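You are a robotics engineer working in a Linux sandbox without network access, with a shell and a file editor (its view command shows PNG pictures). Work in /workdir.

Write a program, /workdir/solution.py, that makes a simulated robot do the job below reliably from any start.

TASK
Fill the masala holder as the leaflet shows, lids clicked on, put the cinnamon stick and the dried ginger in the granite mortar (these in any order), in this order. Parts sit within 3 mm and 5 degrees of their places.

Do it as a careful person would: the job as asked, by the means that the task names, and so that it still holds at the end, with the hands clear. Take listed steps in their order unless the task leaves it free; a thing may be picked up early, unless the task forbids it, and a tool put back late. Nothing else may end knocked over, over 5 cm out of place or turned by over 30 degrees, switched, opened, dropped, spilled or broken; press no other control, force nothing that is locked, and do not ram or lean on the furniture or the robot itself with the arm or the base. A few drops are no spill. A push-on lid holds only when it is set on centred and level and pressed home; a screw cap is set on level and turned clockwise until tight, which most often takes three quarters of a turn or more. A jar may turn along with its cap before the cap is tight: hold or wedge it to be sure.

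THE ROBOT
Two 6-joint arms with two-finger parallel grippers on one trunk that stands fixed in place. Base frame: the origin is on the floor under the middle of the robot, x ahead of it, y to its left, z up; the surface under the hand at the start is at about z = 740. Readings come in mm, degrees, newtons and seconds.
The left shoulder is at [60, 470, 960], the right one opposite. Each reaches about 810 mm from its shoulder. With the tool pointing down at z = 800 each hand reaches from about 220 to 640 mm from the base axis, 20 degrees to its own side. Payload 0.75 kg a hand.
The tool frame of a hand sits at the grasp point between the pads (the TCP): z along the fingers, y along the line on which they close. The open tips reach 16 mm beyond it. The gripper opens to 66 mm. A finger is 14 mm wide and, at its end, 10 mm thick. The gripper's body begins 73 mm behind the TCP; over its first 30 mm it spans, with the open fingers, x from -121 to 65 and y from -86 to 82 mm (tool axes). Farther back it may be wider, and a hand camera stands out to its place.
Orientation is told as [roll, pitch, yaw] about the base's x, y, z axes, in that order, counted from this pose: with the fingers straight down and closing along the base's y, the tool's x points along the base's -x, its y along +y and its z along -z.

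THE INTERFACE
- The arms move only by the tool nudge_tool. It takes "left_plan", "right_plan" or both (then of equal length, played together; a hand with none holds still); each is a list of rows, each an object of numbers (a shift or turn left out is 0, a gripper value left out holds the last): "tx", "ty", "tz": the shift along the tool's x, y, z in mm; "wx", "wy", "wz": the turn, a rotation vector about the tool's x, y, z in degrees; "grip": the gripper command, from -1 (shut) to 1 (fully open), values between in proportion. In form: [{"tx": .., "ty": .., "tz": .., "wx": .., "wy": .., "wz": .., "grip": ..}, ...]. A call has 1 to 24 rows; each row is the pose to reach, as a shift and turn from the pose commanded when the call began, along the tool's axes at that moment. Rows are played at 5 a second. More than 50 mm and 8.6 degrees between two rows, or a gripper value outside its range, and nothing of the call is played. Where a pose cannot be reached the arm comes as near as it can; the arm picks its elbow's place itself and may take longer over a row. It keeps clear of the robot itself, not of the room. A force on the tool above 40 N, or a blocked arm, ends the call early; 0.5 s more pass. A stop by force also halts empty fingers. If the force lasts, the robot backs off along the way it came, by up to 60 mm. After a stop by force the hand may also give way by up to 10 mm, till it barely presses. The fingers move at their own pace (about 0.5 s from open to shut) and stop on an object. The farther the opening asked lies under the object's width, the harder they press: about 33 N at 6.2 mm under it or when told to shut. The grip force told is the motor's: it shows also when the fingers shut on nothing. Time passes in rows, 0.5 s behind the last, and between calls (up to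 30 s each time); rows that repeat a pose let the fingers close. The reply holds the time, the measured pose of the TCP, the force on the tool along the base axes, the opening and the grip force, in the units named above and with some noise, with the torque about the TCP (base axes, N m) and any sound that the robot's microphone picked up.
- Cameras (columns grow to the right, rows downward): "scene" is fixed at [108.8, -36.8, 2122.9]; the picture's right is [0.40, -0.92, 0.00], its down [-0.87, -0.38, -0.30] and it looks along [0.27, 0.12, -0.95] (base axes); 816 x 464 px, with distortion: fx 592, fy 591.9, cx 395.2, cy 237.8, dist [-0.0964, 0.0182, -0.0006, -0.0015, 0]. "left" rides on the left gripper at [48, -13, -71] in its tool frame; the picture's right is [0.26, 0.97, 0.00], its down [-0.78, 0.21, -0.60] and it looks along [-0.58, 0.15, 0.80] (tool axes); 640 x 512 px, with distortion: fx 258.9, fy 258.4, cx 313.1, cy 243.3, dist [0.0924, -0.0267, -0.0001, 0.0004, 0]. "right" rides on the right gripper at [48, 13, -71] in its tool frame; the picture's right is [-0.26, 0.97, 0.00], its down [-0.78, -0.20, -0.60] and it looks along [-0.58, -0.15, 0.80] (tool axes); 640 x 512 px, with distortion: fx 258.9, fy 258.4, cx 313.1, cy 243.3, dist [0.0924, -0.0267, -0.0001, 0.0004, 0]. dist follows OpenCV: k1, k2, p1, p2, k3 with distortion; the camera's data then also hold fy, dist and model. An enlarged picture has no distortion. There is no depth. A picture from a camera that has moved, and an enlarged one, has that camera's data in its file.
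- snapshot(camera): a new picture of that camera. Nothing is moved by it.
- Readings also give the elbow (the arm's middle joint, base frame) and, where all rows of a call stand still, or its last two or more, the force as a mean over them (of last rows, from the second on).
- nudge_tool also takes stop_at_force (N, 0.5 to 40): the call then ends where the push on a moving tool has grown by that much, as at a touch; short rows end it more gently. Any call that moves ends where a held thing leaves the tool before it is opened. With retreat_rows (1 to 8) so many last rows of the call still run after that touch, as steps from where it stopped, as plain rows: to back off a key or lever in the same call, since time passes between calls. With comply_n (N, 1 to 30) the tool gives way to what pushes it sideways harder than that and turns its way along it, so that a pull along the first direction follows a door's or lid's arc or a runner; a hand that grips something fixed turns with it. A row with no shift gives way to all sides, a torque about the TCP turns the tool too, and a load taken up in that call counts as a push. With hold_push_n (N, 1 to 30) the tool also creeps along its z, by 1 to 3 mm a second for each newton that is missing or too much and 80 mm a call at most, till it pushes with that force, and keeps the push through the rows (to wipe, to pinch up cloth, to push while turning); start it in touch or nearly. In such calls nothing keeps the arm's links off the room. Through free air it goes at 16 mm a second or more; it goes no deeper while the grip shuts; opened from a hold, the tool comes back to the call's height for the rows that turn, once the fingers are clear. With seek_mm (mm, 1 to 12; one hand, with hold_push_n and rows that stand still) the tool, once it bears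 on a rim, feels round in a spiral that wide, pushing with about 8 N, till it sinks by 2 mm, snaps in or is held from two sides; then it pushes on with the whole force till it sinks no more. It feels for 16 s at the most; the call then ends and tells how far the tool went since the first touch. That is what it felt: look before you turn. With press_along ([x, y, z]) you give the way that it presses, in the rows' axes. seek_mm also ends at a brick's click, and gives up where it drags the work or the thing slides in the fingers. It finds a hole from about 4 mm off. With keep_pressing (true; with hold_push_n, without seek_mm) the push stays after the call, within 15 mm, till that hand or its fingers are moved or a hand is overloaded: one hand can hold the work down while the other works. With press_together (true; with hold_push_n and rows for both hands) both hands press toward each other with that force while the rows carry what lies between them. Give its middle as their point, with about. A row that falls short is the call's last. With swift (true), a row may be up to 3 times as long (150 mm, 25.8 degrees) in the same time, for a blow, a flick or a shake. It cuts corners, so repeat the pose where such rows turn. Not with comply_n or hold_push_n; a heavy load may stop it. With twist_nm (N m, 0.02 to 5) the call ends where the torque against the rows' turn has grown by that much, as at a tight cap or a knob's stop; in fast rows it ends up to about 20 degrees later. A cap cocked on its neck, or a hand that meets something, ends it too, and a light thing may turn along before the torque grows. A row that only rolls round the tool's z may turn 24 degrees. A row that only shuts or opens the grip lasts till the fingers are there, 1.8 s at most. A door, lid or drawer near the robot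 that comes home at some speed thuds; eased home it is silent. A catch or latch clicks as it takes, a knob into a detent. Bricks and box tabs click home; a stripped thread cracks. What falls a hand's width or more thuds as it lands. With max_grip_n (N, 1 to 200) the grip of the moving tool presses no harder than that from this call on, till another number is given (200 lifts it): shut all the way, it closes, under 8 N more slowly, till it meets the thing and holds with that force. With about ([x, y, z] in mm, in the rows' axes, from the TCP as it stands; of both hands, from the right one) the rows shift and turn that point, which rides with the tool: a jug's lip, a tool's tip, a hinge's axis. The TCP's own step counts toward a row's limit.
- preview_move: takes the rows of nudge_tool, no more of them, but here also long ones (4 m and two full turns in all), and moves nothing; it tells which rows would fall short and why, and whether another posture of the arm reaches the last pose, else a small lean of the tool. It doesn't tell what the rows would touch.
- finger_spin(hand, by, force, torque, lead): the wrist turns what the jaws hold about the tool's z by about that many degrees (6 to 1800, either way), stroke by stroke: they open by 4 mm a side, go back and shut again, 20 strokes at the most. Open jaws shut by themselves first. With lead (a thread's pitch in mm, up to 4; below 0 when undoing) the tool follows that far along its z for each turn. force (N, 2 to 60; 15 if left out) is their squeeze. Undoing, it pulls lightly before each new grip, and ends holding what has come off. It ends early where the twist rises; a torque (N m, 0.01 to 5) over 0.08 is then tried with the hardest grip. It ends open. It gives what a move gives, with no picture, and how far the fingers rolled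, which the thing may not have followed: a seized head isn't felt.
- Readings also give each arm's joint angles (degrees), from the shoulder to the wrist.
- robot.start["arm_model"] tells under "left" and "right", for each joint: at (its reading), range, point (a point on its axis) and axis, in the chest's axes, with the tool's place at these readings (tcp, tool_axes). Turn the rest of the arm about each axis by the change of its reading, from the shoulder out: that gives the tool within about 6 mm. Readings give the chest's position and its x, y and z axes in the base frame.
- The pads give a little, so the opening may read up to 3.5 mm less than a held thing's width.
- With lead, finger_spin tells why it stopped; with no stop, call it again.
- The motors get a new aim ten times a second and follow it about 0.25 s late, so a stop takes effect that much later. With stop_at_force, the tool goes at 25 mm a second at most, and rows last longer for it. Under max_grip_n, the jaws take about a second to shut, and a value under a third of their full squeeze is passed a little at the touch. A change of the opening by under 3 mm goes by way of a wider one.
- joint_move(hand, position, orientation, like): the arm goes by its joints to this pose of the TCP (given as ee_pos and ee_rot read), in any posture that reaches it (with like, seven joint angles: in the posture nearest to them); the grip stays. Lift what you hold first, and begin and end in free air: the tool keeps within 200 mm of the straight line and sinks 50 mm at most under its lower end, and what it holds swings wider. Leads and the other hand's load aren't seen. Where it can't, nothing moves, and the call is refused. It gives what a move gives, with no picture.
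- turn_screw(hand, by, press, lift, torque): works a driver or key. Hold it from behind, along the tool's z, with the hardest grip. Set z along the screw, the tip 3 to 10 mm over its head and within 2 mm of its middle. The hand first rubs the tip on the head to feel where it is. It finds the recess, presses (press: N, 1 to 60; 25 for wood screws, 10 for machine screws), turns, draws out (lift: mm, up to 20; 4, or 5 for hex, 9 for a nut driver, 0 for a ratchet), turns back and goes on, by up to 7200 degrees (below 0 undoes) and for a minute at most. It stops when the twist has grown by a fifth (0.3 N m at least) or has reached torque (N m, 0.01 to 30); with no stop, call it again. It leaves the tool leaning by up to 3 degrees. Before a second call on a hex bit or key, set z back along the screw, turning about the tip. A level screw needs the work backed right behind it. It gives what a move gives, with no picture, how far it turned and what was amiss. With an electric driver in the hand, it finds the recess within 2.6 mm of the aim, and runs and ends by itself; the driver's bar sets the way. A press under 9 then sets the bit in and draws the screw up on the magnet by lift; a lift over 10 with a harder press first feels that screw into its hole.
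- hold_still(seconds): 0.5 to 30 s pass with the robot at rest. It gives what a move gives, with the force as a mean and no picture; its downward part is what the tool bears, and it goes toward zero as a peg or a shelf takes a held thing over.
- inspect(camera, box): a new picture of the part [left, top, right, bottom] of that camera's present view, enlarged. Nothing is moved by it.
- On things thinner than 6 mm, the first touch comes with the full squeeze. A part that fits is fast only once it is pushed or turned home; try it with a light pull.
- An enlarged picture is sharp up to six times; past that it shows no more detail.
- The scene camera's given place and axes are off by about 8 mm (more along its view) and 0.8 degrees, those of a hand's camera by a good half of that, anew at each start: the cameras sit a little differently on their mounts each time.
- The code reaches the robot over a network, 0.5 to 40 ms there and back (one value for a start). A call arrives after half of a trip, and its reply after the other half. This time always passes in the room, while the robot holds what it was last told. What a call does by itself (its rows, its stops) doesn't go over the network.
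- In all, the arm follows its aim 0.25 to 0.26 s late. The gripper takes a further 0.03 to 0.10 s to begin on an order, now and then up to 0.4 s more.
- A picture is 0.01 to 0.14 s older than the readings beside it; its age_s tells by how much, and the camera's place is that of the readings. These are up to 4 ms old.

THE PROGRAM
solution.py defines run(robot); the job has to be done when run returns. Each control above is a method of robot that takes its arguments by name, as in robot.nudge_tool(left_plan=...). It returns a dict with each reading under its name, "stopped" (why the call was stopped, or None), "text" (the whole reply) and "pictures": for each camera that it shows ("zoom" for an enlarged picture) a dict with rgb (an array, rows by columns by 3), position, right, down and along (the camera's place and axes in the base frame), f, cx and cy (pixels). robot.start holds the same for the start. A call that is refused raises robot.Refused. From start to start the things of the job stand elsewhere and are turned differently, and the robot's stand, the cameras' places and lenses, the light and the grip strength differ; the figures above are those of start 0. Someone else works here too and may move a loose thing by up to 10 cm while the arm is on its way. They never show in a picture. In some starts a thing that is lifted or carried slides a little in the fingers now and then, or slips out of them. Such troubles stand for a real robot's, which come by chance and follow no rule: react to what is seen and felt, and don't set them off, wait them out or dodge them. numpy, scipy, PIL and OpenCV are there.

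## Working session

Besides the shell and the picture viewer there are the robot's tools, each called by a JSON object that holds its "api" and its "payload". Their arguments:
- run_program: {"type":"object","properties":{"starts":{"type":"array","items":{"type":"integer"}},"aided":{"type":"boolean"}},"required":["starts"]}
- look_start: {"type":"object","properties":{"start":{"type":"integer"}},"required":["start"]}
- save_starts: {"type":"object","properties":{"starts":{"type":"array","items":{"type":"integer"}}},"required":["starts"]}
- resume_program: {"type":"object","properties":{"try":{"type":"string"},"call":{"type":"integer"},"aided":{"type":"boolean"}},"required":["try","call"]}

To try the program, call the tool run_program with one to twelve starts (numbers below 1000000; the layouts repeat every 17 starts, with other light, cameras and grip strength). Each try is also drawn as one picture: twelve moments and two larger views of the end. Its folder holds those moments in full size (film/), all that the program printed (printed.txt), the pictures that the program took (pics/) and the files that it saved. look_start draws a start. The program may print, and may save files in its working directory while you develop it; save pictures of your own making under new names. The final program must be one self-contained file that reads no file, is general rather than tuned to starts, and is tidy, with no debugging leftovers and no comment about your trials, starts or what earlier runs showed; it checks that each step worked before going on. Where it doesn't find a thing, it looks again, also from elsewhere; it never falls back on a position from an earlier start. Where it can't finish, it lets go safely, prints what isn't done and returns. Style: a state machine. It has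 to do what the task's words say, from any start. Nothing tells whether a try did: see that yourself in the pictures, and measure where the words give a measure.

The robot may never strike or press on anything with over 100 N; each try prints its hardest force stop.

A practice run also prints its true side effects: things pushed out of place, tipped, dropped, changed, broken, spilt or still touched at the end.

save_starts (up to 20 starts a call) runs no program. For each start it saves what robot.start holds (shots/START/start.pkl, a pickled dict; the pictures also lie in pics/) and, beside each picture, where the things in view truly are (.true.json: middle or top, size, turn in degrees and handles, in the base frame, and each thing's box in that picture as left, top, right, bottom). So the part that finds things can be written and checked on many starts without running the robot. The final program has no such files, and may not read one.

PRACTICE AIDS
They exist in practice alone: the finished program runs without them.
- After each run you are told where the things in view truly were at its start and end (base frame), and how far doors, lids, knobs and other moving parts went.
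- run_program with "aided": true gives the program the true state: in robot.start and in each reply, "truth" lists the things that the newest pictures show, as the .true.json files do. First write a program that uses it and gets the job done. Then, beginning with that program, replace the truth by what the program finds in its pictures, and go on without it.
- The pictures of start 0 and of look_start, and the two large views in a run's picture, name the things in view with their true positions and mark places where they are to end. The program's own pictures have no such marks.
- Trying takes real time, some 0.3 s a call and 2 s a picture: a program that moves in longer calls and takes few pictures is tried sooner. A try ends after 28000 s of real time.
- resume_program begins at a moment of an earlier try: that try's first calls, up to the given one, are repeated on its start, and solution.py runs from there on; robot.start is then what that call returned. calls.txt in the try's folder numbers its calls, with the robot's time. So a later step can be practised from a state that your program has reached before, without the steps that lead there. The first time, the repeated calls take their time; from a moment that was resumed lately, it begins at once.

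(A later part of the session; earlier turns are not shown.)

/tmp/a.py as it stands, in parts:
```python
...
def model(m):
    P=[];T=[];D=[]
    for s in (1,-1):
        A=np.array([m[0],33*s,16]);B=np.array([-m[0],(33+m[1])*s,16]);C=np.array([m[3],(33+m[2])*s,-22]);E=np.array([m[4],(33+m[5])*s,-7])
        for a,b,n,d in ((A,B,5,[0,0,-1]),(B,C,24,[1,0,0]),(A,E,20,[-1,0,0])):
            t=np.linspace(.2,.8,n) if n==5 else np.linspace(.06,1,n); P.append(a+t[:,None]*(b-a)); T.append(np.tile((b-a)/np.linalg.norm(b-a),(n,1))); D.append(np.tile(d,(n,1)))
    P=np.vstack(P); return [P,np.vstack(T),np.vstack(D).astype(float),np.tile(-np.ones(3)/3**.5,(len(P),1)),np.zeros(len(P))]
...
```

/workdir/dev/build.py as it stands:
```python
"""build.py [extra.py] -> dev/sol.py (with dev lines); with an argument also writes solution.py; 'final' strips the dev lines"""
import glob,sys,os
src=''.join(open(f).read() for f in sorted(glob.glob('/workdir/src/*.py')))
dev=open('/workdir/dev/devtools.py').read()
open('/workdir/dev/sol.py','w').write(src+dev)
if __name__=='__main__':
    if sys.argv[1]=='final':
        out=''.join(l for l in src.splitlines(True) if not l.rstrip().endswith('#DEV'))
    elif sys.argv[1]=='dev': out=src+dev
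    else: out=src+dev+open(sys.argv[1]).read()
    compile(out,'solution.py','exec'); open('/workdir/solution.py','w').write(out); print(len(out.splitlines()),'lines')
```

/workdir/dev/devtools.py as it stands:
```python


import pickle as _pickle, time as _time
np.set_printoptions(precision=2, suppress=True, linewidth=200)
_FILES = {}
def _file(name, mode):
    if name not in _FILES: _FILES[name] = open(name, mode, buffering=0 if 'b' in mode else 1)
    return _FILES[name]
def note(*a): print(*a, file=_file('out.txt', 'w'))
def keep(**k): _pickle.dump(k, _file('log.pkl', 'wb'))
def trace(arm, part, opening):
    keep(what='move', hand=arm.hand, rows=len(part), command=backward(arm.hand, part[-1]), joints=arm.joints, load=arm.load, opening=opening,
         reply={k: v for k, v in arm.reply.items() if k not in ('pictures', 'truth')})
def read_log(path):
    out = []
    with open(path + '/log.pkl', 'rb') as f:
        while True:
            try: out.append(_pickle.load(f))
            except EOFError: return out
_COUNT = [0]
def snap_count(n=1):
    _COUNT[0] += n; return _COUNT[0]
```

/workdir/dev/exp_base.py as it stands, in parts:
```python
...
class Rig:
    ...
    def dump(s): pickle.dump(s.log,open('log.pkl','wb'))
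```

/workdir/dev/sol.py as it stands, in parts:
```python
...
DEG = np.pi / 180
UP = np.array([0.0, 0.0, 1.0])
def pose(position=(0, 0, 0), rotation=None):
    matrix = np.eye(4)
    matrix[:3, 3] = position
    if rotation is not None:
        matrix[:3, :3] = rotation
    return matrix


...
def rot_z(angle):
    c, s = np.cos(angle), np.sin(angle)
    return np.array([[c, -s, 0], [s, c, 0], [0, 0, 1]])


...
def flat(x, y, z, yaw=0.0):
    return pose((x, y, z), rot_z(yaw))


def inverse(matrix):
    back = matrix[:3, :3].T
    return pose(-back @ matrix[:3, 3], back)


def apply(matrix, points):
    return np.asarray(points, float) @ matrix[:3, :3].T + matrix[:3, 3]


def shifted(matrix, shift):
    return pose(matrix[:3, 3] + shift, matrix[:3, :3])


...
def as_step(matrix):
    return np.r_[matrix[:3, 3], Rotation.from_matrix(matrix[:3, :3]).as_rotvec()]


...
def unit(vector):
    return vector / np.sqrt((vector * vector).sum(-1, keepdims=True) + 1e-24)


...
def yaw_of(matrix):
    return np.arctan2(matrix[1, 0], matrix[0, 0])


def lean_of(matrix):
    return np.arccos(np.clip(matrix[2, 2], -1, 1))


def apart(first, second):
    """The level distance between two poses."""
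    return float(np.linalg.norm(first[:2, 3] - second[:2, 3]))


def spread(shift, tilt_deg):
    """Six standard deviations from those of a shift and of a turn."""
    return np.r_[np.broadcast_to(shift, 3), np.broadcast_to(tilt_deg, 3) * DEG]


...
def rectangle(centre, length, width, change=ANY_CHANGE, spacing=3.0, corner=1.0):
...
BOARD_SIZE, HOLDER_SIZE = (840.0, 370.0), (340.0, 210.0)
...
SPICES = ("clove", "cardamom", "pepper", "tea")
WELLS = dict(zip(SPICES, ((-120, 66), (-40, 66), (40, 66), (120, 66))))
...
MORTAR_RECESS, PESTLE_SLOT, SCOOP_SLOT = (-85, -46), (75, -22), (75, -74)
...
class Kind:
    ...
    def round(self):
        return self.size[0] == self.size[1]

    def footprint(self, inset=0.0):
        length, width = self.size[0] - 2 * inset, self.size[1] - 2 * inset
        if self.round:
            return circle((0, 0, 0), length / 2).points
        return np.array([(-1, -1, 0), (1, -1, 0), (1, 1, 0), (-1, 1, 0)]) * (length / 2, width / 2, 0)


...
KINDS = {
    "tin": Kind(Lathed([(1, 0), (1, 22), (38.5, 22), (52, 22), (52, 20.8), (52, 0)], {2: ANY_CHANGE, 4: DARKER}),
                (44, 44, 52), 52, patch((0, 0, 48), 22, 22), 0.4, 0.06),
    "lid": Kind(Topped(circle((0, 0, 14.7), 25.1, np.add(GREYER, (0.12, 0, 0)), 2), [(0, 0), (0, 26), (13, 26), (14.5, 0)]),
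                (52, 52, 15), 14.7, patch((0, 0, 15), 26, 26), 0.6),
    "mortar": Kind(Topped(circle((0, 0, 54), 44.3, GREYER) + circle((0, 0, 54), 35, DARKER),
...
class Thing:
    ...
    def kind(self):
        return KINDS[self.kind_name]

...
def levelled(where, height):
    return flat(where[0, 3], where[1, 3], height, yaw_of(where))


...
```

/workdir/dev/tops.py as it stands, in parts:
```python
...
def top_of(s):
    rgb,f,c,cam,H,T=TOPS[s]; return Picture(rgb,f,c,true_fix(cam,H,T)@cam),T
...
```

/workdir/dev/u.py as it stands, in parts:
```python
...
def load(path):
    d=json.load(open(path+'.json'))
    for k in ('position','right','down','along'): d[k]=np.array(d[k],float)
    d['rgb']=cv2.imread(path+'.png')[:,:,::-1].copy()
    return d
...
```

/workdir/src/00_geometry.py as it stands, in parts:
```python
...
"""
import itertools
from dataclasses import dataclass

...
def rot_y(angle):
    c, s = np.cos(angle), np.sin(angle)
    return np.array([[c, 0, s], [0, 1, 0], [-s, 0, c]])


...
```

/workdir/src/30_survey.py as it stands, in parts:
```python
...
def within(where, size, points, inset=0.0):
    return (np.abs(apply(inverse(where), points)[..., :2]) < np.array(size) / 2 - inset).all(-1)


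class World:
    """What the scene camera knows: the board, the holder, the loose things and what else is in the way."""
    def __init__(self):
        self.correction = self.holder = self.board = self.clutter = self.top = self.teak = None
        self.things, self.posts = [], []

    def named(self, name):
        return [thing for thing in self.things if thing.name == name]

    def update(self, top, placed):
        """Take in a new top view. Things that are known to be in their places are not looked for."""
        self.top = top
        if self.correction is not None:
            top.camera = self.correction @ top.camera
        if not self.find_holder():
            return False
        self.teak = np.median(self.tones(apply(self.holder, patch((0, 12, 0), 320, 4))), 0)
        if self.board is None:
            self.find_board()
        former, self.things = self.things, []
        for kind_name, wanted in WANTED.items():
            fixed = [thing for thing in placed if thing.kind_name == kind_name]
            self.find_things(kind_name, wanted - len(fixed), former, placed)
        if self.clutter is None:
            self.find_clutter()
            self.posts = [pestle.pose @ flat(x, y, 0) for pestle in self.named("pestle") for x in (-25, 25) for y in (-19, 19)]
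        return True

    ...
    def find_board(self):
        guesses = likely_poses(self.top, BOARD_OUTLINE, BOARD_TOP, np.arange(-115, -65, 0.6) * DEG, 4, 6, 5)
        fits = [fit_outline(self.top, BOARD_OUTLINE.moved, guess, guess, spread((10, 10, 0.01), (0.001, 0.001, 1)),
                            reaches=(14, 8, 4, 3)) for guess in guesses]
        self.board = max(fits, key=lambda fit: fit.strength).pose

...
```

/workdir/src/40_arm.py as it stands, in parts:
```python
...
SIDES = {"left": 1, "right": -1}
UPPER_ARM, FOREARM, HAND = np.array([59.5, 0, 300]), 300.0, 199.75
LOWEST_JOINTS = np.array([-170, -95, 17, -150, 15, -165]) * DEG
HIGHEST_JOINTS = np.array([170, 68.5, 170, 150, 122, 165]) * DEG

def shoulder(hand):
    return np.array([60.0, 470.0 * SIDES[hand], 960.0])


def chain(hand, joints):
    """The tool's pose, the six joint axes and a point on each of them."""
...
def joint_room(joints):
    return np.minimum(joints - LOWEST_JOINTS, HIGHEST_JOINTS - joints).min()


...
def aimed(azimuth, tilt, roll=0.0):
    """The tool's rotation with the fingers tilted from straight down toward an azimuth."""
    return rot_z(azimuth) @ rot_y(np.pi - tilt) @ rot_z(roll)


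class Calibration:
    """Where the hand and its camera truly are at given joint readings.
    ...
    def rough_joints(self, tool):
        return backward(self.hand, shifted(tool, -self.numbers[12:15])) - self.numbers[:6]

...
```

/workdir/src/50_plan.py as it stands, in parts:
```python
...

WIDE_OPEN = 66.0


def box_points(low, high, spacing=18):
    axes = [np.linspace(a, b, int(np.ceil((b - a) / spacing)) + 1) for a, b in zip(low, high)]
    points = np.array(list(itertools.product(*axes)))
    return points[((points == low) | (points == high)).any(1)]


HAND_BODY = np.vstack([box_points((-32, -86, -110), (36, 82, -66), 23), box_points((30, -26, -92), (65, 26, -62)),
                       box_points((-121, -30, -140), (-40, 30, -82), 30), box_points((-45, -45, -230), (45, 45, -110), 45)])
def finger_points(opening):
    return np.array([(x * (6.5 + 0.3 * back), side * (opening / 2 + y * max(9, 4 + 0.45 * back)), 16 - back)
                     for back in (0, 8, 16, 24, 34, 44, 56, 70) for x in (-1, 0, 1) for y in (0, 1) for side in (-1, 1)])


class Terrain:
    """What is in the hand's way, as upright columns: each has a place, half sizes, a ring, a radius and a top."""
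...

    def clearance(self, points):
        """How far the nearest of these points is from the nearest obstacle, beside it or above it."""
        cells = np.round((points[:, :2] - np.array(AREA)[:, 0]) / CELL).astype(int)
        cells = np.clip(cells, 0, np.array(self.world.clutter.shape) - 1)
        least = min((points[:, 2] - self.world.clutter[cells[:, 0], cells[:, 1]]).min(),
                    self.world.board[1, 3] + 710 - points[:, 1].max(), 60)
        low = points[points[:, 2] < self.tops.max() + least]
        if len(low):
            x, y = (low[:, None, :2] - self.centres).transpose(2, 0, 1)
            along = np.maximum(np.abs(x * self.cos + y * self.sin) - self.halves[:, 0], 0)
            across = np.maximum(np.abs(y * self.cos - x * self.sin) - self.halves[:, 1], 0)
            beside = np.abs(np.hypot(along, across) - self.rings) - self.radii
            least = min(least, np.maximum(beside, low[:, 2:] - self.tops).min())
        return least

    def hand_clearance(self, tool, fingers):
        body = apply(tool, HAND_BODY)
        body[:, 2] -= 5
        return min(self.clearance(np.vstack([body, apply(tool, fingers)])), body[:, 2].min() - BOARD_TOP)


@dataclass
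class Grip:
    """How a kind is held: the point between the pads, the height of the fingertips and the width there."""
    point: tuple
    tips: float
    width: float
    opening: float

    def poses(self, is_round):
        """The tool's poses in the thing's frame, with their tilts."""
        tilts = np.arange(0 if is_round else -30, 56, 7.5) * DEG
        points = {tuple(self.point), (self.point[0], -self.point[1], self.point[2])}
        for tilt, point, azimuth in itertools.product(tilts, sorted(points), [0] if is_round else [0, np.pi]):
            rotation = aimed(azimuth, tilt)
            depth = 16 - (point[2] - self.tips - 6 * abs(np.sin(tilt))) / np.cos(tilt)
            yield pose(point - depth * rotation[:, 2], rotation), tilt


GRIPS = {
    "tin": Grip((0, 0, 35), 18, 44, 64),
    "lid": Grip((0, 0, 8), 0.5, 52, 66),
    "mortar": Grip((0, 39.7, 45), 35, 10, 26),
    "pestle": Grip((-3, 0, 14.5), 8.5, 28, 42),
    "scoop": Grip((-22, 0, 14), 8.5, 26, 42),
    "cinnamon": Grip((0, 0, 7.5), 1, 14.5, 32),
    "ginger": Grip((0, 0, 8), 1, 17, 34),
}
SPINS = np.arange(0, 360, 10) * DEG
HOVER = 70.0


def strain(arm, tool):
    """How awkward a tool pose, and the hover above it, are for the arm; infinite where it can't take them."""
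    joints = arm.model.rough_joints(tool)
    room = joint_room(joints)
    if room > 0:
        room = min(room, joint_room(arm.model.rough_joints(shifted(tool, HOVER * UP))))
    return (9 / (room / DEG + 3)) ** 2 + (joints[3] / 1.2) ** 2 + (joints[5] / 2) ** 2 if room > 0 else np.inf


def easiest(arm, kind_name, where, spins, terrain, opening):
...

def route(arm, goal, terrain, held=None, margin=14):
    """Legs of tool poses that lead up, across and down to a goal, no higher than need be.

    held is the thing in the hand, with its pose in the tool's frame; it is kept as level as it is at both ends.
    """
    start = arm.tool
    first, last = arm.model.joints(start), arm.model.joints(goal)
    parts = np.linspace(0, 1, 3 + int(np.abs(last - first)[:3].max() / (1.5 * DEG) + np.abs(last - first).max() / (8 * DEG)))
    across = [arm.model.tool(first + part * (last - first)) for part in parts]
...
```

```bash
cd /workdir && python - <<'E'
import re
p='src/50_plan.py'; s=open(p).read()
s=s.replace("box_points((30, -26, -92), (65, 26, -62))","box_points((30, -26, -103), (65, 26, -78))").replace("box_points((-32, -86, -110), (36, 82, -66), 23)","box_points((-32, -86, -110), (36, 82, -70), 23)")
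a=s.index("@dataclass\nclass Grip:"); b=s.index("def route(")
new='''@dataclass
class Grip:
    """How a kind is held: the point between the pads, the height of the fingertips, the width there and the opening.

    A thing that is hard to reach may be held higher up, by the fingertips alone; spare tells by how much.
    """
    point: tuple
    tips: float
    width: float
    opening: float
    spare: float = 0.0

    def poses(self, is_round):
        """The tool's poses in the thing's frame, each with how much less sure it is than the plain one."""
        holds = [(tilt, 0) for tilt in TILTS if tilt >= 0 or not is_round]
        holds += [(tilt, self.spare) for tilt in TILTS if tilt >= 30 and self.spare]
        x, y, z = self.point
        for (tilt, rise), side, azimuth in itertools.product(holds, sorted({y, -y}), [0] if is_round else [0, np.pi]):
            rotation = aimed(azimuth, tilt * DEG)
            depth = 16 - (z - self.tips - rise / 2 - 6 * abs(np.sin(tilt * DEG))) / np.cos(tilt * DEG)
            yield pose((x, side, z + rise / 2) - depth * rotation[:, 2], rotation), (tilt / 25) ** 2 + 3 * (rise > 0)


TILTS = (-30, -20, -10, 0, 8, 16, 24, 30, 35, 39, 42, 45, 48)
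GRIPS = {
    "tin": Grip((0, 0, 35), 18, 44, 64, 16),
    "lid": Grip((0, 0, 8), 0.5, 52, 66, 4),
    "mortar": Grip((0, 39.7, 45), 35, 12, 26),
    "pestle": Grip((-3, 0, 14.5), 8.5, 28, 42),
    "scoop": Grip((-22, 0, 14), 8.5, 26, 42),
    "cinnamon": Grip((0, 0, 7.5), 1, 14.5, 32, 3),
    "ginger": Grip((0, 0, 8), 1, 17, 34, 3),
}
SPINS = np.arange(0, 360, 10) * DEG
HOVER = 70.0


def strain(arm, tool):
    """How awkward a tool pose, and the hover above it, are for the arm; infinite where it can't take them."""
    joints = arm.model.rough_joints(tool)
    room = joint_room(joints)
    if room > 0:
        room = min(room, joint_room(arm.model.rough_joints(shifted(tool, HOVER * UP))))
    return (10 / (room / DEG + 3)) ** 2 + (joints[3] / 1.2) ** 2 + (joints[5] / 2) ** 2 if room > 0 else np.inf


@dataclass
class Way:
    """One way for an arm to hold a thing at a place; where is the thing's pose, turned to suit it if it may be."""
    effort: float
    arm: Arm
    grasp: np.ndarray
    doubt: float
    where: np.ndarray


def ways(arms, kind_name, where, spins, terrain, opening):
    """For each arm and each grasp, the easiest way to hold a thing at this pose."""
    fingers, found = finger_points(opening), []
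    turned = [where @ pose(rotation=rot_z(spin)) for spin in spins]
    for arm, (grasp, doubt) in itertools.product(arms, GRIPS[kind_name].poses(KINDS[kind_name].round)):
        best = Way(np.inf, arm, grasp, doubt, where)
        bearing = unit(where[:3, 3] - shoulder(arm.hand))
        facing = [each for each in turned if (each @ grasp)[:2, 0] @ bearing[:2] < 0.8]
        for effort, each in sorted(((strain(arm, each @ grasp), each) for each in facing), key=lambda each: each[0]):
            if effort >= best.effort:
                break
            clearance = terrain.hand_clearance(each @ grasp, fingers) if terrain else np.inf
            effort += (8 / (clearance + 1)) ** 2 if clearance > 2 else np.inf
            if effort < best.effort:
                best.effort, best.where = effort, each
        found.append(best)
    return found


def least(options):
    return min(way.effort + way.doubt for way in options)


@dataclass(eq=False)
class Seat:
    """Where a thing is to end, in the holder's frame, and how far it slides in to get there."""
    title: str
    name: str
    pose: np.ndarray
    depth: float

    @property
    def kind_name(self):
        return "tin" if self.name in SPICES else self.name

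    def thing(self, holder):
        return Thing(self.name, holder @ self.pose)


STAGES = [
    [Seat(f"{spice} tin in its well", spice, flat(*WELLS[spice], -12), 12) for spice in SPICES],
    [Seat(f"lid on the {spice} tin", "lid", flat(*WELLS[spice], 29.5), 10.5) for spice in SPICES],
    [Seat("mortar in its recess", "mortar", flat(*MORTAR_RECESS, -12), 12)],
    [Seat("pestle in its slot", "pestle", flat(*PESTLE_SLOT, -12), 9)],
    [Seat("scoop in its slot", "scoop", flat(*SCOOP_SLOT, -12), 11)],
    [Seat(f"{name} in the mortar", name, flat(*MORTAR_RECESS, 20), 0) for name in ("cinnamon", "ginger")],
]
SEATS = list(itertools.chain(*STAGES))


@dataclass
class Move:
    """One pick and one setting down; with no seat, the thing is only set down at a handier spot."""
    effort: float
    arm: Arm
    thing: Thing
    grasp: np.ndarray
    start: np.ndarray
    end: np.ndarray
    seat: Seat


@dataclass
class Pull:
    """The shut fingers dip into a hollow of the holder at one pose and draw it along to the other."""
    arm: Arm
    start: np.ndarray
    end: np.ndarray


def easiest(moves):
    return min((move for move in moves if move and move.effort < np.inf), key=lambda move: move.effort, default=None)


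class Planner:
    """Chooses the next move from what is known of the world."""

    def __init__(self, arms, world, done):
        self.arms, self.world = arms, world
        self.placed = [seat.thing(world.holder) for seat in done if seat.depth]
        self.left = [seat for seat in SEATS if seat not in done]
        self.due = next((due for due in ([seat for seat in stage if seat not in done] for stage in STAGES) if due), [])

    def terrain(self, *without, more=()):
        return Terrain(self.world, [thing for thing in (*self.world.things, *self.placed, *more) if thing not in without])

    def filled_by_then(self, thing):
        """What else may have been put into the holder when this thing's turn comes."""
        last = max(index for index, stage in enumerate(STAGES) if thing.name in [seat.name for seat in stage])
        return [seat.thing(self.world.holder) for seat in itertools.chain(*STAGES[:last + 1]) if seat.depth and seat in self.left]

    def picks(self, thing, terrain, where=None):
        return ways(self.arms, thing.kind_name, thing.pose if where is None else where,
                    SPINS if thing.kind.round else [0], terrain, GRIPS[thing.kind_name].opening)

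    def settings(self, seat, terrain):
        spins = SPINS if KINDS[seat.kind_name].round or not seat.depth else [0]
        return ways(self.arms, seat.kind_name, self.world.holder @ seat.pose, spins, terrain, GRIPS[seat.kind_name].width + 6)

    @staticmethod
    def joined(thing, picks, settings, seat):
        return easiest(Move(pick.effort + put.effort + pick.doubt, pick.arm, thing, pick.grasp, pick.where, put.where, seat)
                       for pick, put in zip(picks, settings))

    def free_spots(self, thing, avoided=None):
        """Poses on the board, between the two arms, at which the thing would stand well clear of all else."""
        terrain, spots = self.terrain(thing), []
        half_length, half_width = np.array(BOARD_SIZE) / 2 - thing.kind.size[0] / 2 - 8
        for x, y in itertools.product(np.linspace(-half_length, half_length, 38), np.linspace(-half_width, half_width, 15)):
            where = self.world.board @ flat(x, y, 0)
            gap = terrain.clearance(where[None, :3, 3]) - thing.kind.size[0] / 2
            if gap > 10 and (avoided is None or apart(where, avoided.pose) > 150):
                spots.append((abs(where[1, 3]) / 20 + where[0, 3] / 20 - min(gap, 25), where))
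        chosen = []
        for _, where in sorted(spots, key=lambda each: each[0]):
            if len(chosen) < 12 and all(apart(where, other) > 50 for other in chosen):
                chosen.append(where)
        yaws = [0] if thing.kind.round else np.arange(0, 360, 30) * DEG
        return [where @ flat(0, 0, 0, yaw) for where in chosen for yaw in yaws]

    def aside(self, thing, picks, seat=None, avoided=None):
        """The move to a free spot from which the thing will be easiest to take to its seat; the effort is of both."""
        if least(picks) == np.inf:
            return None
        seat = seat or next(seat for seat in self.left if seat.name == thing.name)
        settings = self.settings(seat, self.terrain(*self.world.things))
        terrain, moves = self.terrain(thing, more=self.filled_by_then(thing)), []
        for spot in self.free_spots(thing, avoided):
            there = self.picks(thing, terrain, spot)
            first, second = self.joined(thing, picks, there, None), self.joined(thing, there, settings, seat)
            if first:
                first.effort += 3 + (second.effort if second else 100)
                moves.append(first)
        return easiest(moves)

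    def delivery(self, things, seat):
        """The move of one of these things to the seat, or toward it where that is much easier."""
        settings = self.settings(seat, self.terrain())
        picks = {thing: self.picks(thing, self.terrain(thing)) for thing in things}
        direct = easiest(self.joined(thing, picks[thing], settings, seat) for thing in things)
        if least(settings) == np.inf or direct and direct.effort < 7:
            return direct
        thing = min(things, key=lambda each: least(picks[each]))
        detour = self.aside(thing, picks[thing], seat)
        return easiest([direct, detour if detour and detour.effort < 100 else None])

    def unblocking(self, thing):
        """The move that takes away a neighbour which hampers the grasp of this thing."""
        hampered = least(self.picks(thing, self.terrain(thing)))
        near = sorted((other for other in self.world.things if other is not thing and apart(other.pose, thing.pose) < 170),
                      key=lambda other: apart(other.pose, thing.pose))
        for count, other in enumerate(near, 1):
            if least(self.picks(thing, self.terrain(thing, *near[:count]))) < hampered - 8:
                move = self.aside(other, self.picks(other, self.terrain(other)), avoided=thing)
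                if move:
                    return move
        return None

    def urgent(self, thing):
        """Whether a thing lies on the holder, or so close behind it that the filled holder would be in the way."""
        if not within(self.world.holder, HOLDER_SIZE, thing.pose[:3, 3], -130):
            return False
        now, then = (least(self.picks(thing, self.terrain(*self.world.things, more=more)))
                     for more in ((), self.filled_by_then(thing)))
        return within(self.world.holder, HOLDER_SIZE, thing.pose[:3, 3]) or then > now + 4

    def next_move(self):
        """Urgent things go first; then the seats that are hardest to reach, since the nearer ones would screen them."""
        seats = sorted(self.due, key=lambda seat: -least(self.settings(seat, None)))
        for thing in filter(self.urgent, self.world.things):
            picks = self.picks(thing, self.terrain(thing))
            seat = next((seat for seat in seats if seat.name == thing.name), None)
            move = least(picks) > 18 and self.unblocking(thing)
            move = move or seat and self.delivery([thing], seat) or self.aside(thing, picks)
            if move:
                return move
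        hampered = []
        for seat in seats:
            things = self.world.named(seat.name)
            move = things and self.delivery(things, seat)
            if move and least(self.picks(move.thing, self.terrain(move.thing))) < 10:
                return move
            hampered.append((things, move or None))
        for things, _ in hampered:
            for move in filter(None, map(self.unblocking, things)):
                return move
        return easiest(move for _, move in hampered)

    def awkwardness(self, holder):
        """How far beyond comfort the seats that are left would lie with the holder at this pose."""
        total = 0.0
        for seat in self.left:
            if seat.depth:
                where, efforts = holder @ seat.pose, []
                for arm in self.arms:
                    x, y, _ = where[:3, 3] - shoulder(arm.hand)
                    spin = (np.arctan2(y, x) - yaw_of(where)) * KINDS[seat.kind_name].round
                    efforts.append(least(ways([arm], seat.kind_name, where, [spin], None, 0)))
                total += np.clip(min(efforts) - 8, 0, 30)
        return total

    def pull(self):
        """A pull that brings the seats within easy reach and leaves the holder near its first place; or None."""
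        world, terrain = self.world, self.terrain()
        best, chosen = self.awkwardness(world.holder) - 4, None
        edge = rectangle(np.zeros(3), *HOLDER_SIZE, spacing=12).points - 18 * UP
        hollows = [(seat.pose[:3, 3] * [1, 1, 0], KINDS[seat.kind_name].footprint()[0, 0] + 1.5 - 10 * (seat.name == "mortar"))
                   for seat in self.left if seat.kind_name in ("tin", "mortar")]
        for (centre, radius), angle in itertools.product(hollows * int(best > 0), np.arange(0, 360, 15) * DEG):
            way, holder, length = rot_z(angle)[:, 0], world.holder, 0
            while length < 90:
                ahead = dragged(holder, centre, way * 4)
                if (apart(ahead, world.first_holder) > 42 or abs(yaw_of(inverse(world.first_holder) @ ahead)) > 22 * DEG
                        or terrain.clearance(apply(ahead, edge), but_holder=True) < 5):
                    break
                holder, length = ahead, length + 4
            score = self.awkwardness(holder) + abs(yaw_of(inverse(world.holder) @ holder)) if length > 8 else np.inf
            if score < best:
                pull = self.dip(apply(world.holder, centre), way, radius, length)
                best, chosen = (score, pull) if pull else (best, chosen)
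        return chosen

    def dip(self, centre, way, radius, length):
        """The easiest pull by this length with the fingers in the hollow at this centre."""
        options, terrain = [(np.inf, None)], self.terrain()
        for arm, tilt in itertools.product(self.arms, (0, 10, 20)):
            x, y, _ = centre - shoulder(arm.hand)
            rotation = aimed(np.arctan2(y, x), tilt * DEG)
            start = pose(centre - 10 * UP - 16 * rotation[:, 2], rotation)
            end = shifted(start, way * (length + radius - np.abs(way @ rotation[:, :2]) @ (6.8, 9)))
            if all(terrain.hand_clearance(shifted(tool, 10 * UP), finger_points(0)) > 3 for tool in (start, end)):
                options.append((strain(arm, start) + strain(arm, end) + tilt / 10, Pull(arm, start, end)))
        return min(options, key=lambda each: each[0])[1]


def dragged(holder, point, shift):
    """Where the holder slides to when a point of it is drawn a little way."""
    lever = holder[:3, :3] @ point
    swing = np.cross(lever, shift)[2] / (HOLDER_GYRATION ** 2 + lever @ lever)
    return pose(holder[:3, 3] + shift - swing * np.cross(UP, lever), rot_z(swing) @ holder[:3, :3])


'''
s=s[:a]+new+s[b:]
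s=s.replace('''    def clearance(self, points):
        """How far the nearest of these points is from the nearest obstacle, beside it or above it."""''','''    def clearance(self, points, but_holder=False):
        """How far the nearest of these points is from the nearest obstacle, beside it or above it."""''')
s=s.replace("least = min(least, np.maximum(beside, low[:, 2:] - self.tops).min())","gap = min(gap, np.maximum(beside, low[:, 2:] - self.tops)[:, int(but_holder):].min())")
s=s.replace("least = min((points[:, 2] - self.world.clutter[cells[:, 0], cells[:, 1]]).min(),\n                    self.world","gap = min((points[:, 2] - self.world.clutter[cells[:, 0], cells[:, 1]]).min(),\n                  self.world").replace("self.tops.max() + least]","self.tops.max() + gap]").replace("        return least\n","        return gap\n")
s=s.replace("WIDE_OPEN = 66.0\n","WIDE_OPEN = 66.0\nHOLDER_GYRATION = 130.0\n")
open(p,'w').write(s)
p='src/30_survey.py'; s=open(p).read()
s=s.replace("self.correction = self.holder = self.board","self.correction = self.holder = self.first_holder = self.board")
s=s.replace("""        if self.board is None:
            self.find_board()
""","""        if self.board is None:
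            self.first_holder = self.holder
            self.find_board()
""")
open(p,'w').write(s)
p='src/40_arm.py'; s=open(p).read()
s=s.replace("[170, 68.5, 170,","[170, 69.3, 170,").replace("-150, 15, -165]","-150, 13, -165]")
open(p,'w').write(s)
E
cat > dev/t_plan.py <<'E'
from tops import *
import time,sys,os,copy
class FakeArm:
    def __init__(s,h): s.hand=h; s.model=Calibration(h,np.eye(4)); s.side=SIDES[h]
if os.path.exists('/tmp/worlds.pkl'): W=pickle.load(open('/tmp/worlds.pkl','rb'))
else:
    W={}
    for s in range(17):
        top,T=top_of(s); w=World(); w.update(top,[]); w.top=None; W[s]=w
    pickle.dump(W,open('/tmp/worlds.pkl','wb'))
arms=[FakeArm(h) for h in SIDES]
def simulate(w):
    w.first_holder=w.holder; done=[]; out=[]
    for k in range(2):
        pull=Planner(arms,w,done).pull()
        if not pull: break
        H=w.holder; c=min((s.pose[:3,3]*[1,1,0] for s in SEATS),key=lambda c:np.linalg.norm(apply(H,c)[:2]-pull.start[:2,3]))
        d=pull.end[:3,3]-pull.start[:3,3]; way=unit(d); L=np.linalg.norm(d)-((35.5 if c[1]<0 else 23.5)-np.abs(way@pull.start[:3,:2])@(6.8,9))
        a=Planner(arms,w,done).awkwardness(H)
        for _ in range(round(L/4)): w.holder=dragged(w.holder,c,way*4)
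        out.append('PULL %s %s %s -> %s awk %.0f>%.0f'%(pull.arm.hand,c[:2],d[:2].round(),(as_step(inverse(H)@w.holder)/spread(1,1))[[0,1,5]].round(),a,Planner(arms,w,done).awkwardness(w.holder)))
    for _ in range(40):
        P=Planner(arms,w,done)
        if not P.due: break
        m=P.next_move()
        if m is None:
            out.append('NONE:'+','.join(x.name+' %.1f'%least(P.settings(x,P.terrain())) for x in P.due)+str([(t.pose[:3,3].round().tolist(),float(least(P.picks(t,P.terrain(t))))) for t in w.things if t.name in [x.name for x in P.due]])); done+=P.due; w.things=[t for t in w.things if t.name not in [x.name for x in P.due]]; continue
        tilt=np.arcsin(-m.grasp[2,0])/DEG
        out.append('%s%s %s%.0f/%.0f'%('' if m.seat else '>',m.thing.name[:3],m.arm.hand[0].upper(),tilt,m.effort))
        m.thing.pose=m.end
        if m.seat: done.append(m.seat); w.things.remove(m.thing)
    return out
if __name__=='__main__':
  for s in map(int,sys.argv[1:]):
    t0=time.time(); out=simulate(copy.deepcopy(W[s]))
    print(s,'%.0fs'%(time.time()-t0),'|'.join(out),flush=True)
E
python dev/build.py dev; (./py dev/t_plan.py 0 1 2 3 4 5 6 7 8 > /tmp/a.txt & ./py dev/t_plan.py 9 10 11 12 13 14 15 16 > /tmp/b.txt; wait); cat /tmp/a.txt /tmp/b.txt
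```

```text
1832 lines
0 18s >lid L24/8|pep L24/3|tea R24/2|car L16/3|clo L0/1|lid L24/3|>lid L0/6|lid R24/3|lid L16/2|lid L0/2|mor R45/7|pes R16/6|sco R8/5|cin L0/2|gin L0/2
1 28s >lid L48/13|car L30/5|>pep L0/5|pep R24/2|clo L16/2|>tea L8/5|tea R8/1|lid L30/4|>lid L0/6|lid R16/2|lid L16/2|>lid L35/8|lid R8/2|mor R16/2|pes R0/5|sco R0/4|>gin R0/6|gin L0/3|cin L0/2
2 15s pep L16/3|tea L35/5|car L0/1|clo L0/1|lid L16/2|lid L30/4|lid L0/2|lid L0/2|mor R35/5|pes R8/5|sco R-10/5|cin L16/6|>gin R0/7|gin L0/2
3 18s >lid L48/19|pep L39/6|car L24/3|tea R35/7|clo L8/1|lid L39/5|lid L16/3|>lid L0/6|lid R16/2|lid L8/2|mor R30/4|pes R8/5|sco R0/4|cin L0/2|gin L0/3
4 17s pep L16/3|tea L39/7|car L8/1|clo L0/1|lid L24/3|lid L35/6|lid L8/2|lid L24/3|mor R35/5|pes R8/5|sco R0/4|>cin R0/7|cin L0/2|gin L0/3
5 24s pep L24/3|>tea L0/6|tea R24/2|car L16/2|clo L8/1|lid L24/3|>lid L0/6|lid R24/3|lid L8/3|lid L30/4|mor R45/7|pes R16/6|sco R8/5|>cin R0/6|cin L0/2|gin L8/4
6 25s >pep L0/9|pep R42/6|car L35/5|>tea L42/12|tea R24/3|clo L16/2|lid L45/9|lid L30/4|>lid L0/7|lid R30/4|lid L48/9|mor R42/6|pes R16/7|sco R8/5|>gin R0/8|gin L8/4|cin L0/3
7 21s car R35/3|clo L42/7|>pep L0/5|pep R16/1|tea R39/6|lid L35/4|lid L16/3|>lid L0/5|lid R8/2|>lid L45/14|lid R8/2|mor R8/1|pes R0/5|sco R0/4|gin R8/7|cin R8/3
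8 22s car L39/5|clo L24/3|>pep L0/5|pep R24/2|NONE:tea 0.8[([690.0, 74.0, 744.0], inf)]|lid L35/4|lid L24/2|>lid L8/6|lid R16/2|>lid L8/5|lid R8/2|mor R16/1|pes R0/5|sco R0/5|>gin R8/7|gin L0/3|cin L0/3
9 13s pep L16/3|tea L35/4|car L8/1|clo L0/1|lid L16/2|lid L30/4|lid L8/1|lid L35/10|mor R39/5|pes R8/5|sco R8/4|cin L0/2|gin L0/3
10 25s PULL left [-120.   66.] [-16. -58.] -> [  2. -25.  10.] awk 64>3|tea L48/13|pep L30/5|car L30/3|clo L8/1|lid L48/10|lid L30/4|lid L16/3|lid L0/2|mor R0/0|NONE:pestle inf[([568.0, -270.0, 746.0], 1.3571512063396103)]|sco R24/7|>cin L0/6|cin R0/2|NONE:ginger 2.1[([515.0, -169.0, 746.0], inf)]
11 30s >lid L45/16|>gin R35/10|pep L42/7|car L24/3|clo L8/1|>tea L30/8|tea R8/1|lid R30/4|lid L24/3|lid L8/2|>lid L8/6|lid R8/2|mor R24/4|pes R0/5|sco R30/12|cin L0/2|gin L0/2
12 18s pep R24/3|car L24/3|>tea L0/5|tea R16/1|clo L30/3|lid L39/5|lid L24/3|>lid L0/6|lid R16/2|lid L35/5|mor R24/3|pes R8/5|sco R0/4|cin L8/4|gin L0/3
13 13s tea L45/9|pep L30/5|car L16/1|clo L8/1|lid L24/3|lid L39/7|lid L16/2|lid L30/5|>mor R0/11|mor L48/7|pes R24/7|sco R-20/6|cin L0/2|gin L0/3
14 28s >clo L16/8|clo R35/4|car R30/3|>pep L0/5|pep R24/2|>tea L0/5|tea R16/2|lid R30/4|>lid L0/6|lid R16/2|>lid L8/5|lid R16/2|>lid L16/6|lid R8/2|mor R0/0|pes R0/5|sco R-10/5|gin R0/3|cin R0/2
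15 26s >cin R39/12|car L24/2|>pep L0/5|pep R16/1|clo L8/1|>tea L0/5|tea R8/1|lid L16/2|lid L35/4|lid L8/2|>lid L0/6|lid R8/2|mor R8/1|pes R0/5|sco R0/4|cin L0/2|>gin R0/6|gin L0/2
16 18s pep L16/4|tea L35/6|car L8/1|clo L0/1|lid L16/2|lid L30/4|lid L0/2|lid L30/5|mor R35/5|pes R8/5|>sco R-30/11|sco R0/4|>cin L24/12|cin L0/2|gin L0/2
```

```bash
cd /workdir && cat > /tmp/k.py <<'E'
from t_plan import *
w=copy.deepcopy(W[10]); H=w.holder.copy(); print(H[:3,3],yaw_of(H)/DEG); w.things=[]
seats=[SEATS[3],SEATS[7],SEATS[9],SEATS[10]]
for yaw in (-26,-13,0,13,26):
    row=[]
    for ang in (120,150,180,210,240):
        d=rot_z(ang*DEG)[:,0]*44
        w.holder=pose(H[:3,3]+d,rot_z(yaw*DEG)@H[:3,:3]); e=[]
        for s in seats:
            P=Planner(arms,w,SEATS[:SEATS.index(s)]); o=P.settings(s,P.terrain()); b=min(o,key=lambda x:x.effort+x.doubt)
            e.append('%s%.0f'%(b.arm.hand[0],least(o)))
        row.append('%d:'%ang+','.join(e))
    print(yaw,'  '.join(row))
t=W[8].named('tea')[0]; print(t.pose.round(2), apply(t.pose,(0,0,43))-shoulder('left'))
print([ (x['name'],x['centre'],x['tilt'],x['foot_top_z']) for x in top_of(8)[1] if 'tea ' in x['name'] or 'holder' in x['name'] or 'board' in x['name']])
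E
./py /tmp/k.py
```

```text
[552.48 -13.52 766.  ] -4.99739229825615
-26 120:linf,linf,linf,linf  150:linf,l16,linf,r6  180:r10,r7,linf,r4  210:r9,r6,linf,r4  240:r9,r7,linf,r4
-13 120:l10,l6,linf,linf  150:l9,l6,linf,r6  180:l11,l7,linf,r5  210:linf,r12,r10,r4  240:linf,r14,r9,r4
0 120:l6,l4,linf,linf  150:l5,l4,linf,r6  180:l7,l4,r13,r5  210:l9,l6,r8,r5  240:linf,linf,r8,r5
13 120:l3,l3,linf,linf  150:l3,l3,linf,r7  180:l4,l3,r9,r5  210:l6,l4,r8,r5  240:l10,l6,r8,r5
26 120:l2,l2,linf,linf  150:l2,l2,linf,linf  180:l2,l2,r9,r5  210:l4,l3,r7,r5  240:l5,l4,r7,r5
[[  0.98   0.     0.19 689.51]
 [ -0.     1.     0.01  74.26]
 [ -0.19  -0.01   0.98 743.76]
 [  0.     0.     0.     1.  ]] [ 637.59 -395.22 -174.01]
[('teak masala holder', [507.0, -44.0, 756.0], 0, [746.0, 766.0]), ('tea leaf tin', [694.0, 76.0, 769.0], 10, [738.0, 800.0])]
```

```bash
cd /workdir && python - <<'E'
p='src/50_plan.py'; s=open(p).read()
def rep(a,b,n=1):
    global s
    assert s.count(a)>=1,a
    s=s.replace(a,b)
rep("(65, 26, -78))","(65, 26, -84))")
a=s.index("        holds = [(tilt, 0) for"); b=s.index("GRIPS = {")
s=s[:a]+'''        holds = [(tilt, 0, 0) for tilt in TILTS if tilt <= 48 and (tilt >= 0 or not is_round)]
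        holds += [(tilt, self.spare, short) for tilt in TILTS for short in (0, 5) if self.spare and tilt >= 30 + 2 * short]
        x, y, z = self.point
        for (tilt, rise, short), side, azimuth in itertools.product(holds, sorted({y, -y}), [0] if is_round else [0, np.pi]):
            rotation = aimed(azimuth, tilt * DEG)
            depth = 16 - (z - self.tips - rise / 2 - 6 * abs(np.sin(tilt * DEG))) / np.cos(tilt * DEG)
            position = (x - short * np.cos(azimuth), side, z + rise / 2) - depth * rotation[:, 2]
            yield pose(position, rotation), (tilt / 25) ** 2 + 3 * (rise > 0) + short


TILTS = (-30, -20, -10, 0, 8, 16, 24, 30, 35, 39, 42, 45, 48, 52, 56, 60)
'''+s[b:]
rep("SPINS = np.arange(0, 360, 10) * DEG\n","""UNTURNED = [np.eye(4)]
SPINS = [flat(0, 0, 0, angle) for angle in np.arange(0, 360, 10) * DEG]
TIPPED = [spin @ pose(5 * UP, rot_y(12 * DEG)) for spin in SPINS]
""")
rep("turned = [where @ pose(rotation=rot_z(spin)) for spin in spins]","turned = [where @ spin for spin in spins]")
rep("[:2, 0] @ bearing[:2] < 0.8]","[:2, 0] @ bearing[:2] < 0.8 - 0.9 * (doubt > 2.5 and len(spins) > 1)]")
rep('''    def picks(self, thing, terrain, where=None):
        return ways(self.arms, thing.kind_name, thing.pose if where is None else where,
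                    SPINS if thing.kind.round else [0], terrain, GRIPS[thing.kind_name].opening)
''','''    def picks(self, thing, terrain, where=None, spins=SPINS):
        return ways(self.arms, thing.kind_name, thing.pose if where is None else where,
                    spins if thing.kind.round else UNTURNED, terrain, GRIPS[thing.kind_name].opening)
''')
rep("or not seat.depth else [0]","or not seat.depth else UNTURNED")
rep("def free_spots(self, thing, avoided=None):","def free_spots(self, thing, unwanted):")
rep("if gap > 10 and (avoided is None or apart(where, avoided.pose) > 150):","if gap > 10 and not unwanted(where):")
rep("def aside(self, thing, picks, seat=None, avoided=None):","def aside(self, thing, seat=None, unwanted=lambda where: False):")
rep('''        if least(picks) == np.inf:
            return None
        seat = seat or''','''        picks = self.picks(thing, self.terrain(thing))
        if least(picks) == np.inf:
            return None
        steep = min(picks, key=lambda way: way.effort + way.doubt).grasp[2, 0] < -0.65 and thing.kind.round
        seat = seat or''')
rep('''        for spot in self.free_spots(thing, avoided):
            there = self.picks(thing, terrain, spot)
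            first, second = self.joined(thing, picks, there, None), self.joined(thing, there, settings, seat)
''','''        for spot in self.free_spots(thing, unwanted):
            there = self.picks(thing, terrain, spot)
            first = self.joined(thing, picks, self.picks(thing, terrain, spot, TIPPED) if steep else there, None)
            second = self.joined(thing, there, settings, seat)
''')
rep('''        thing = min(things, key=lambda each: least(picks[each]))
        detour = self.aside(thing, picks[thing], seat)
''','''        detour = self.aside(min(things, key=lambda each: least(picks[each])), seat)
''')
rep("move = self.aside(other, self.picks(other, self.terrain(other)), avoided=thing)","move = self.aside(other, unwanted=lambda where: apart(where, thing.pose) < 150)")
rep('''            picks = self.picks(thing, self.terrain(thing))
            seat = next((seat for seat in seats if seat.name == thing.name), None)
            move = least(picks) > 18 and self.unblocking(thing)
            move = move or seat and self.delivery([thing], seat) or self.aside(thing, picks)
''','''            seat = next((seat for seat in seats if seat.name == thing.name), None)
            move = self.unblocking(thing) or seat and self.delivery([thing], seat) or self.aside(thing)
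''')
rep('''        for count, other in enumerate(near, 1):
''','''        for count, other in enumerate(near * int(hampered > 10), 1):
''')
rep('''    def next_move(self):
        """Urgent things go first; then the seats that are hardest to reach, since the nearer ones would screen them."""
''','''    def room_for(self, pull):
        """A move that takes a thing out of the holder's way, or None."""
        def crowds(where):
            return within(pull.holder, HOLDER_SIZE, where[:3, 3], -55)

        things = [thing for thing in self.world.things if crowds(thing.pose) and thing.name != "pestle"]
        return next(filter(None, (self.aside(thing, unwanted=crowds) for thing in things)), None)

    def next_move(self):
        """Urgent things go first; then the seats that are hardest to reach, since the nearer ones would screen them."""
''')
a=s.index("    def awkwardness("); b=s.index("def dragged(")
s=s[:a]+'''    def awkwardness(self, holder):
        """How far beyond comfort the seats that are left would lie with the holder at this pose."""
        world, total = copy.copy(self.world), 0.0
        world.holder = holder
        for seat in (seat for seat in self.left if seat.depth):
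            terrain = Terrain(world, [other.thing(holder) for other in SEATS[:SEATS.index(seat)] if other.name != "lid"])
            where, efforts = holder @ seat.pose, []
            for arm in self.arms:
                spin = flat(0, 0, 0, (bearing_of(arm, where[:3, 3]) - yaw_of(where)) * KINDS[seat.kind_name].round)
                efforts.append(least(ways([arm], seat.kind_name, where, [spin], terrain if seat.name in ("pestle", "scoop") else None,
                                          GRIPS[seat.kind_name].width + 6)))
            total += np.clip(min(efforts) - 8, 0, 30)
        return total

    def pull(self):
        """A pull that brings the seats within easy reach and leaves the holder near its first place; or None."""
        world, terrain = self.world, Terrain(self.world, [])
        best, chosen = self.awkwardness(world.holder) - 5, None
        edge = rectangle(np.zeros(3), *HOLDER_SIZE, spacing=12).points - 18 * UP
        hollows = [(seat.pose[:3, 3] * [1, 1, 0], 35.5 if seat.name == "mortar" else 23.5)
                   for seat in self.left if seat.kind_name in ("tin", "mortar") and best > 0]
        for (centre, radius), angle in itertools.product(hollows, np.arange(0, 360, 12) * DEG):
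            way, holder, length = rot_z(angle)[:, 0], world.holder, 0
            while length < 90 and way @ holder[:3, :3] @ centre > 0:
                ahead = dragged(holder, centre, way * 3)
                if (apart(ahead, world.first_holder) > 41 or abs(yaw_of(inverse(world.first_holder) @ ahead)) > 20 * DEG
                        or terrain.clearance(apply(ahead, edge), but_holder=True) < 15):
                    break
                holder, length = ahead, length + 3
            if length > 8 and (score := self.awkwardness(holder)) < best:
                if dip := self.dip(apply(world.holder, centre), way, radius, length):
                    best, chosen = score, Pull(*dip, holder)
        return chosen

    def dip(self, centre, way, radius, length):
        """The easiest arm and its two poses for a pull by this length with the fingers in the hollow at this centre."""
        options, terrain = [(np.inf, None)], self.terrain()
        for arm, tilt in itertools.product(self.arms, (0, 10, 20)):
            rotation = aimed(bearing_of(arm, centre), tilt * DEG)
            start = pose(centre - 11 * UP - 16 * rotation[:, 2], rotation)
            end = shifted(start, way * (length + radius - np.abs(way @ rotation[:, :2]) @ (6.8, 7)))
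            if all(terrain.hand_clearance(shifted(tool, 11 * UP), finger_points(0)) > 3 for tool in (start, end)):
                options.append((strain(arm, start) + strain(arm, end) + tilt / 10, (arm, start, end)))
        return min(options, key=lambda each: each[0])[1]


'''+s[b:]
rep('''    start: np.ndarray
    end: np.ndarray


def easiest(''','''    start: np.ndarray
    end: np.ndarray
    holder: np.ndarray


def easiest(''')
rep('''@dataclass
class Way:''','''def bearing_of(arm, point):
    x, y, _ = point - shoulder(arm.hand)
    return np.arctan2(y, x)


@dataclass
class Way:''')
rep("        bearing = unit(where[:3, 3] - shoulder(arm.hand))\n","        bearing = rot_z(bearing_of(arm, where[:3, 3]))[:, 0]\n")
open(p,'w').write(s)
p='src/00_geometry.py'; s=open(p).read(); rep("import itertools\n","import copy\nimport itertools\n"); open(p,'w').write(s)
p='dev/t_plan.py'; s=open(p).read()
a=s.index("    for k in range(2):"); b=s.index("    for _ in range(40):")
s=s[:a]+s[b:]
rep("        m=P.next_move()\n","""        pull=P.pull() if not done else None
        m=P.room_for(pull) if pull else P.next_move()
        if pull and not m:
            out.append('PULL %s %s -> %s awk %.0f>%.0f'%(pull.arm.hand,(pull.end-pull.start)[:2,3].round(),(as_step(inverse(w.holder)@pull.holder)/spread(1,1))[[0,1,5]].round(),P.awkwardness(w.holder),P.awkwardness(pull.holder))); w.holder=pull.holder; continue
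""")
rep("m.thing.pose=m.end","m.thing.pose=m.end if m.seat else levelled(m.end,746)")
open(p,'w').write(s)
E
python --version; python dev/build.py dev; (./py dev/t_plan.py 0 1 3 6 7 > /tmp/a.txt & ./py dev/t_plan.py 8 10 11 13 > /tmp/b.txt; wait); cat /tmp/a.txt /tmp/b.txt
```

```text
Python 3.13.15
1849 lines
0 17s >lid L24/7|pep L24/3|tea R24/2|car L16/3|clo L0/1|lid L24/3|lid R24/3|lid L16/2|lid L0/2|mor R45/7|pes R16/6|sco R8/5|cin L0/2|gin L0/2
1 37s >lid L48/12|car L30/5|>pep L0/5|pep R24/2|clo L16/2|>tea L8/5|tea R8/1|lid L30/4|>lid L0/6|lid R16/2|lid L16/2|>lid L35/8|lid R8/2|mor R16/2|pes R0/5|sco R0/4|>gin R0/6|gin L0/3|cin L0/2
3 22s >lid L52/16|pep L39/6|car L24/3|tea R35/7|clo L8/1|lid L39/5|lid L16/3|>lid L0/6|lid R16/2|lid L8/2|mor R30/4|pes R8/5|sco R0/4|cin L0/2|gin L0/3
6 31s >pep L0/9|pep R42/6|car L35/5|>tea L42/11|tea R24/3|clo L16/2|lid L45/9|lid L30/4|>lid L0/7|lid R30/4|lid L48/9|mor R42/6|pes R16/7|sco R8/5|>gin R0/8|gin L8/4|cin L0/3
7 25s car R35/3|clo L42/7|>pep L0/5|pep R16/1|tea R39/6|lid L35/4|lid L16/3|>lid L0/5|lid R8/2|>lid L45/12|lid R8/2|mor R8/1|pes R0/5|sco R0/4|gin R8/7|cin R8/3
8 31s car L39/5|clo L24/3|>pep L0/5|pep R24/2|>tea L60/27|tea R8/1|lid L35/4|lid L24/2|>lid L8/6|lid R16/2|>lid L8/5|lid R8/2|mor R16/1|pes R0/5|sco R0/5|>gin R8/7|gin L0/3|cin L0/3
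10 42s >clo L8/5|>cin L0/5|PULL left [-15.  26.] -> [-8. 12.  0.] awk 37>31|>gin R0/4|PULL right [  33. -102.] -> [ 15. -52.  17.] awk 31>9|PULL left [-22.  10.] -> [-7.  6.  1.] awk 9>3|tea L45/9|pep L30/4|car L30/3|clo L8/1|lid L45/8|lid L30/5|lid L16/3|lid L8/2|mor R0/0|>pes R0/18|pes R35/13|sco R24/7|cin R16/4|gin R0/2
11 34s >lid L45/15|>gin R35/10|pep L42/7|car L24/3|clo L8/1|>tea L30/9|tea R8/1|lid R24/4|lid L24/3|lid L8/2|>lid L0/6|lid R16/2|mor R24/4|pes R0/5|sco R30/12|cin L0/2|gin L0/3
13 18s tea L45/9|pep L30/5|car L16/1|clo L8/1|lid L24/3|lid L39/7|lid L16/2|lid L30/5|>mor R0/11|mor L48/7|pes R24/7|sco R16/6|cin L0/2|gin L0/3
```

```bash
cd /workdir && python - <<'E'
p='src/50_plan.py'; s=open(p).read()
def rep(a,b,n=1):
    global s
    assert s.count(a)>=1,a
    s=s.replace(a,b)
rep('''    turned = [where @ spin for spin in spins]
''','''    turned = [(where @ spin, 15 * lean_of(spin)) for spin in spins]
''')
rep('''        facing = [each for each in turned if (each @ grasp)[:2, 0] @ bearing[:2] < 0.8 - 0.9 * (doubt > 2.5 and len(spins) > 1)]
        for effort, each in sorted(((strain(arm, each @ grasp), each) for each in facing), key=lambda each: each[0]):
''','''        limit = -0.3 if doubt > 2.5 and len(spins) > 1 else 0.8
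        facing = [(strain(arm, each @ grasp) + extra, each) for each, extra in turned if (each @ grasp)[:3, 0] @ bearing < limit]
        for effort, each in sorted(facing, key=lambda each: each[0]):
''')
rep("spot, TIPPED) if","spot, SPINS + TIPPED) if")
rep("total += np.clip(min(efforts) - 8, 0, 30)","total += np.clip(min(efforts) - 8, 0, 30) + min(*efforts, 8) / 8")
rep("for seat in self.left if seat.kind_name in (\"tin\", \"mortar\") and best > 0]","for seat in self.left if seat.kind_name in (\"tin\", \"mortar\") and best > 4]")
open(p,'w').write(s)
E
cat > /tmp/k.py <<'E'
from t_plan import *
w=copy.deepcopy(W[10]); w.first_holder=w.holder; P=Planner(arms,w,[]); T=Terrain(w,[])
edge = rectangle(np.zeros(3), *HOLDER_SIZE, spacing=12).points - 18 * UP
print(T.clearance(apply(w.holder,edge),True), P.awkwardness(w.holder))
for c,r in (((-85,-46,0),35.5),((-120,66,0),23.5)):
  for ang in range(156,240,12):
    way=rot_z(ang*DEG)[:,0]; H=w.holder; L=0
    while apart(dragged(H,np.array(c),way*3),w.holder)<41: H=dragged(H,np.array(c),way*3); L+=3
    print(c,ang,L,(as_step(inverse(w.holder)@H)/spread(1,1))[[0,1,5]].round(),'%.1f %.1f'%(P.awkwardness(H),T.clearance(apply(H,edge),True)), P.dip(apply(w.holder,c),way,r,L) is not None)
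E
./py /tmp/k.py
```

```text
60 41.97616203964778
(-85, -46, 0) 156 48 [-40.   5.  -7.] 33.6 -13.0 True
(-85, -46, 0) 168 45 [-41.  -2.  -5.] 33.6 60.0 True
(-85, -46, 0) 180 42 [-39.  -9.  -3.] 9.8 -13.0 True
(-85, -46, 0) 192 39 [-36. -14.  -2.] 6.9 -19.0 True
(-85, -46, 0) 204 39 [-34. -19.   0.] 5.4 -19.0 True
(-85, -46, 0) 216 39 [-31. -23.   2.] 5.1 -24.0 True
(-85, -46, 0) 228 42 [-28. -28.   3.] 4.8 -28.6 True
(-120, 66, 0) 156 39 [-35.  16.   1.] 33.1 -15.5 True
(-120, 66, 0) 168 42 [-38.  12.   3.] 33.0 60.0 True
(-120, 66, 0) 180 45 [-39.   7.   5.] 32.9 60.0 True
(-120, 66, 0) 192 48 [-39.   1.   7.] 32.9 60.0 True
(-120, 66, 0) 204 57 [-40.  -6.  10.] 5.4 60.0 True
(-120, 66, 0) 216 66 [-38. -15.  13.] 3.5 60.0 True
(-120, 66, 0) 228 75 [-31. -25.  16.] 3.1 60.0 True
```

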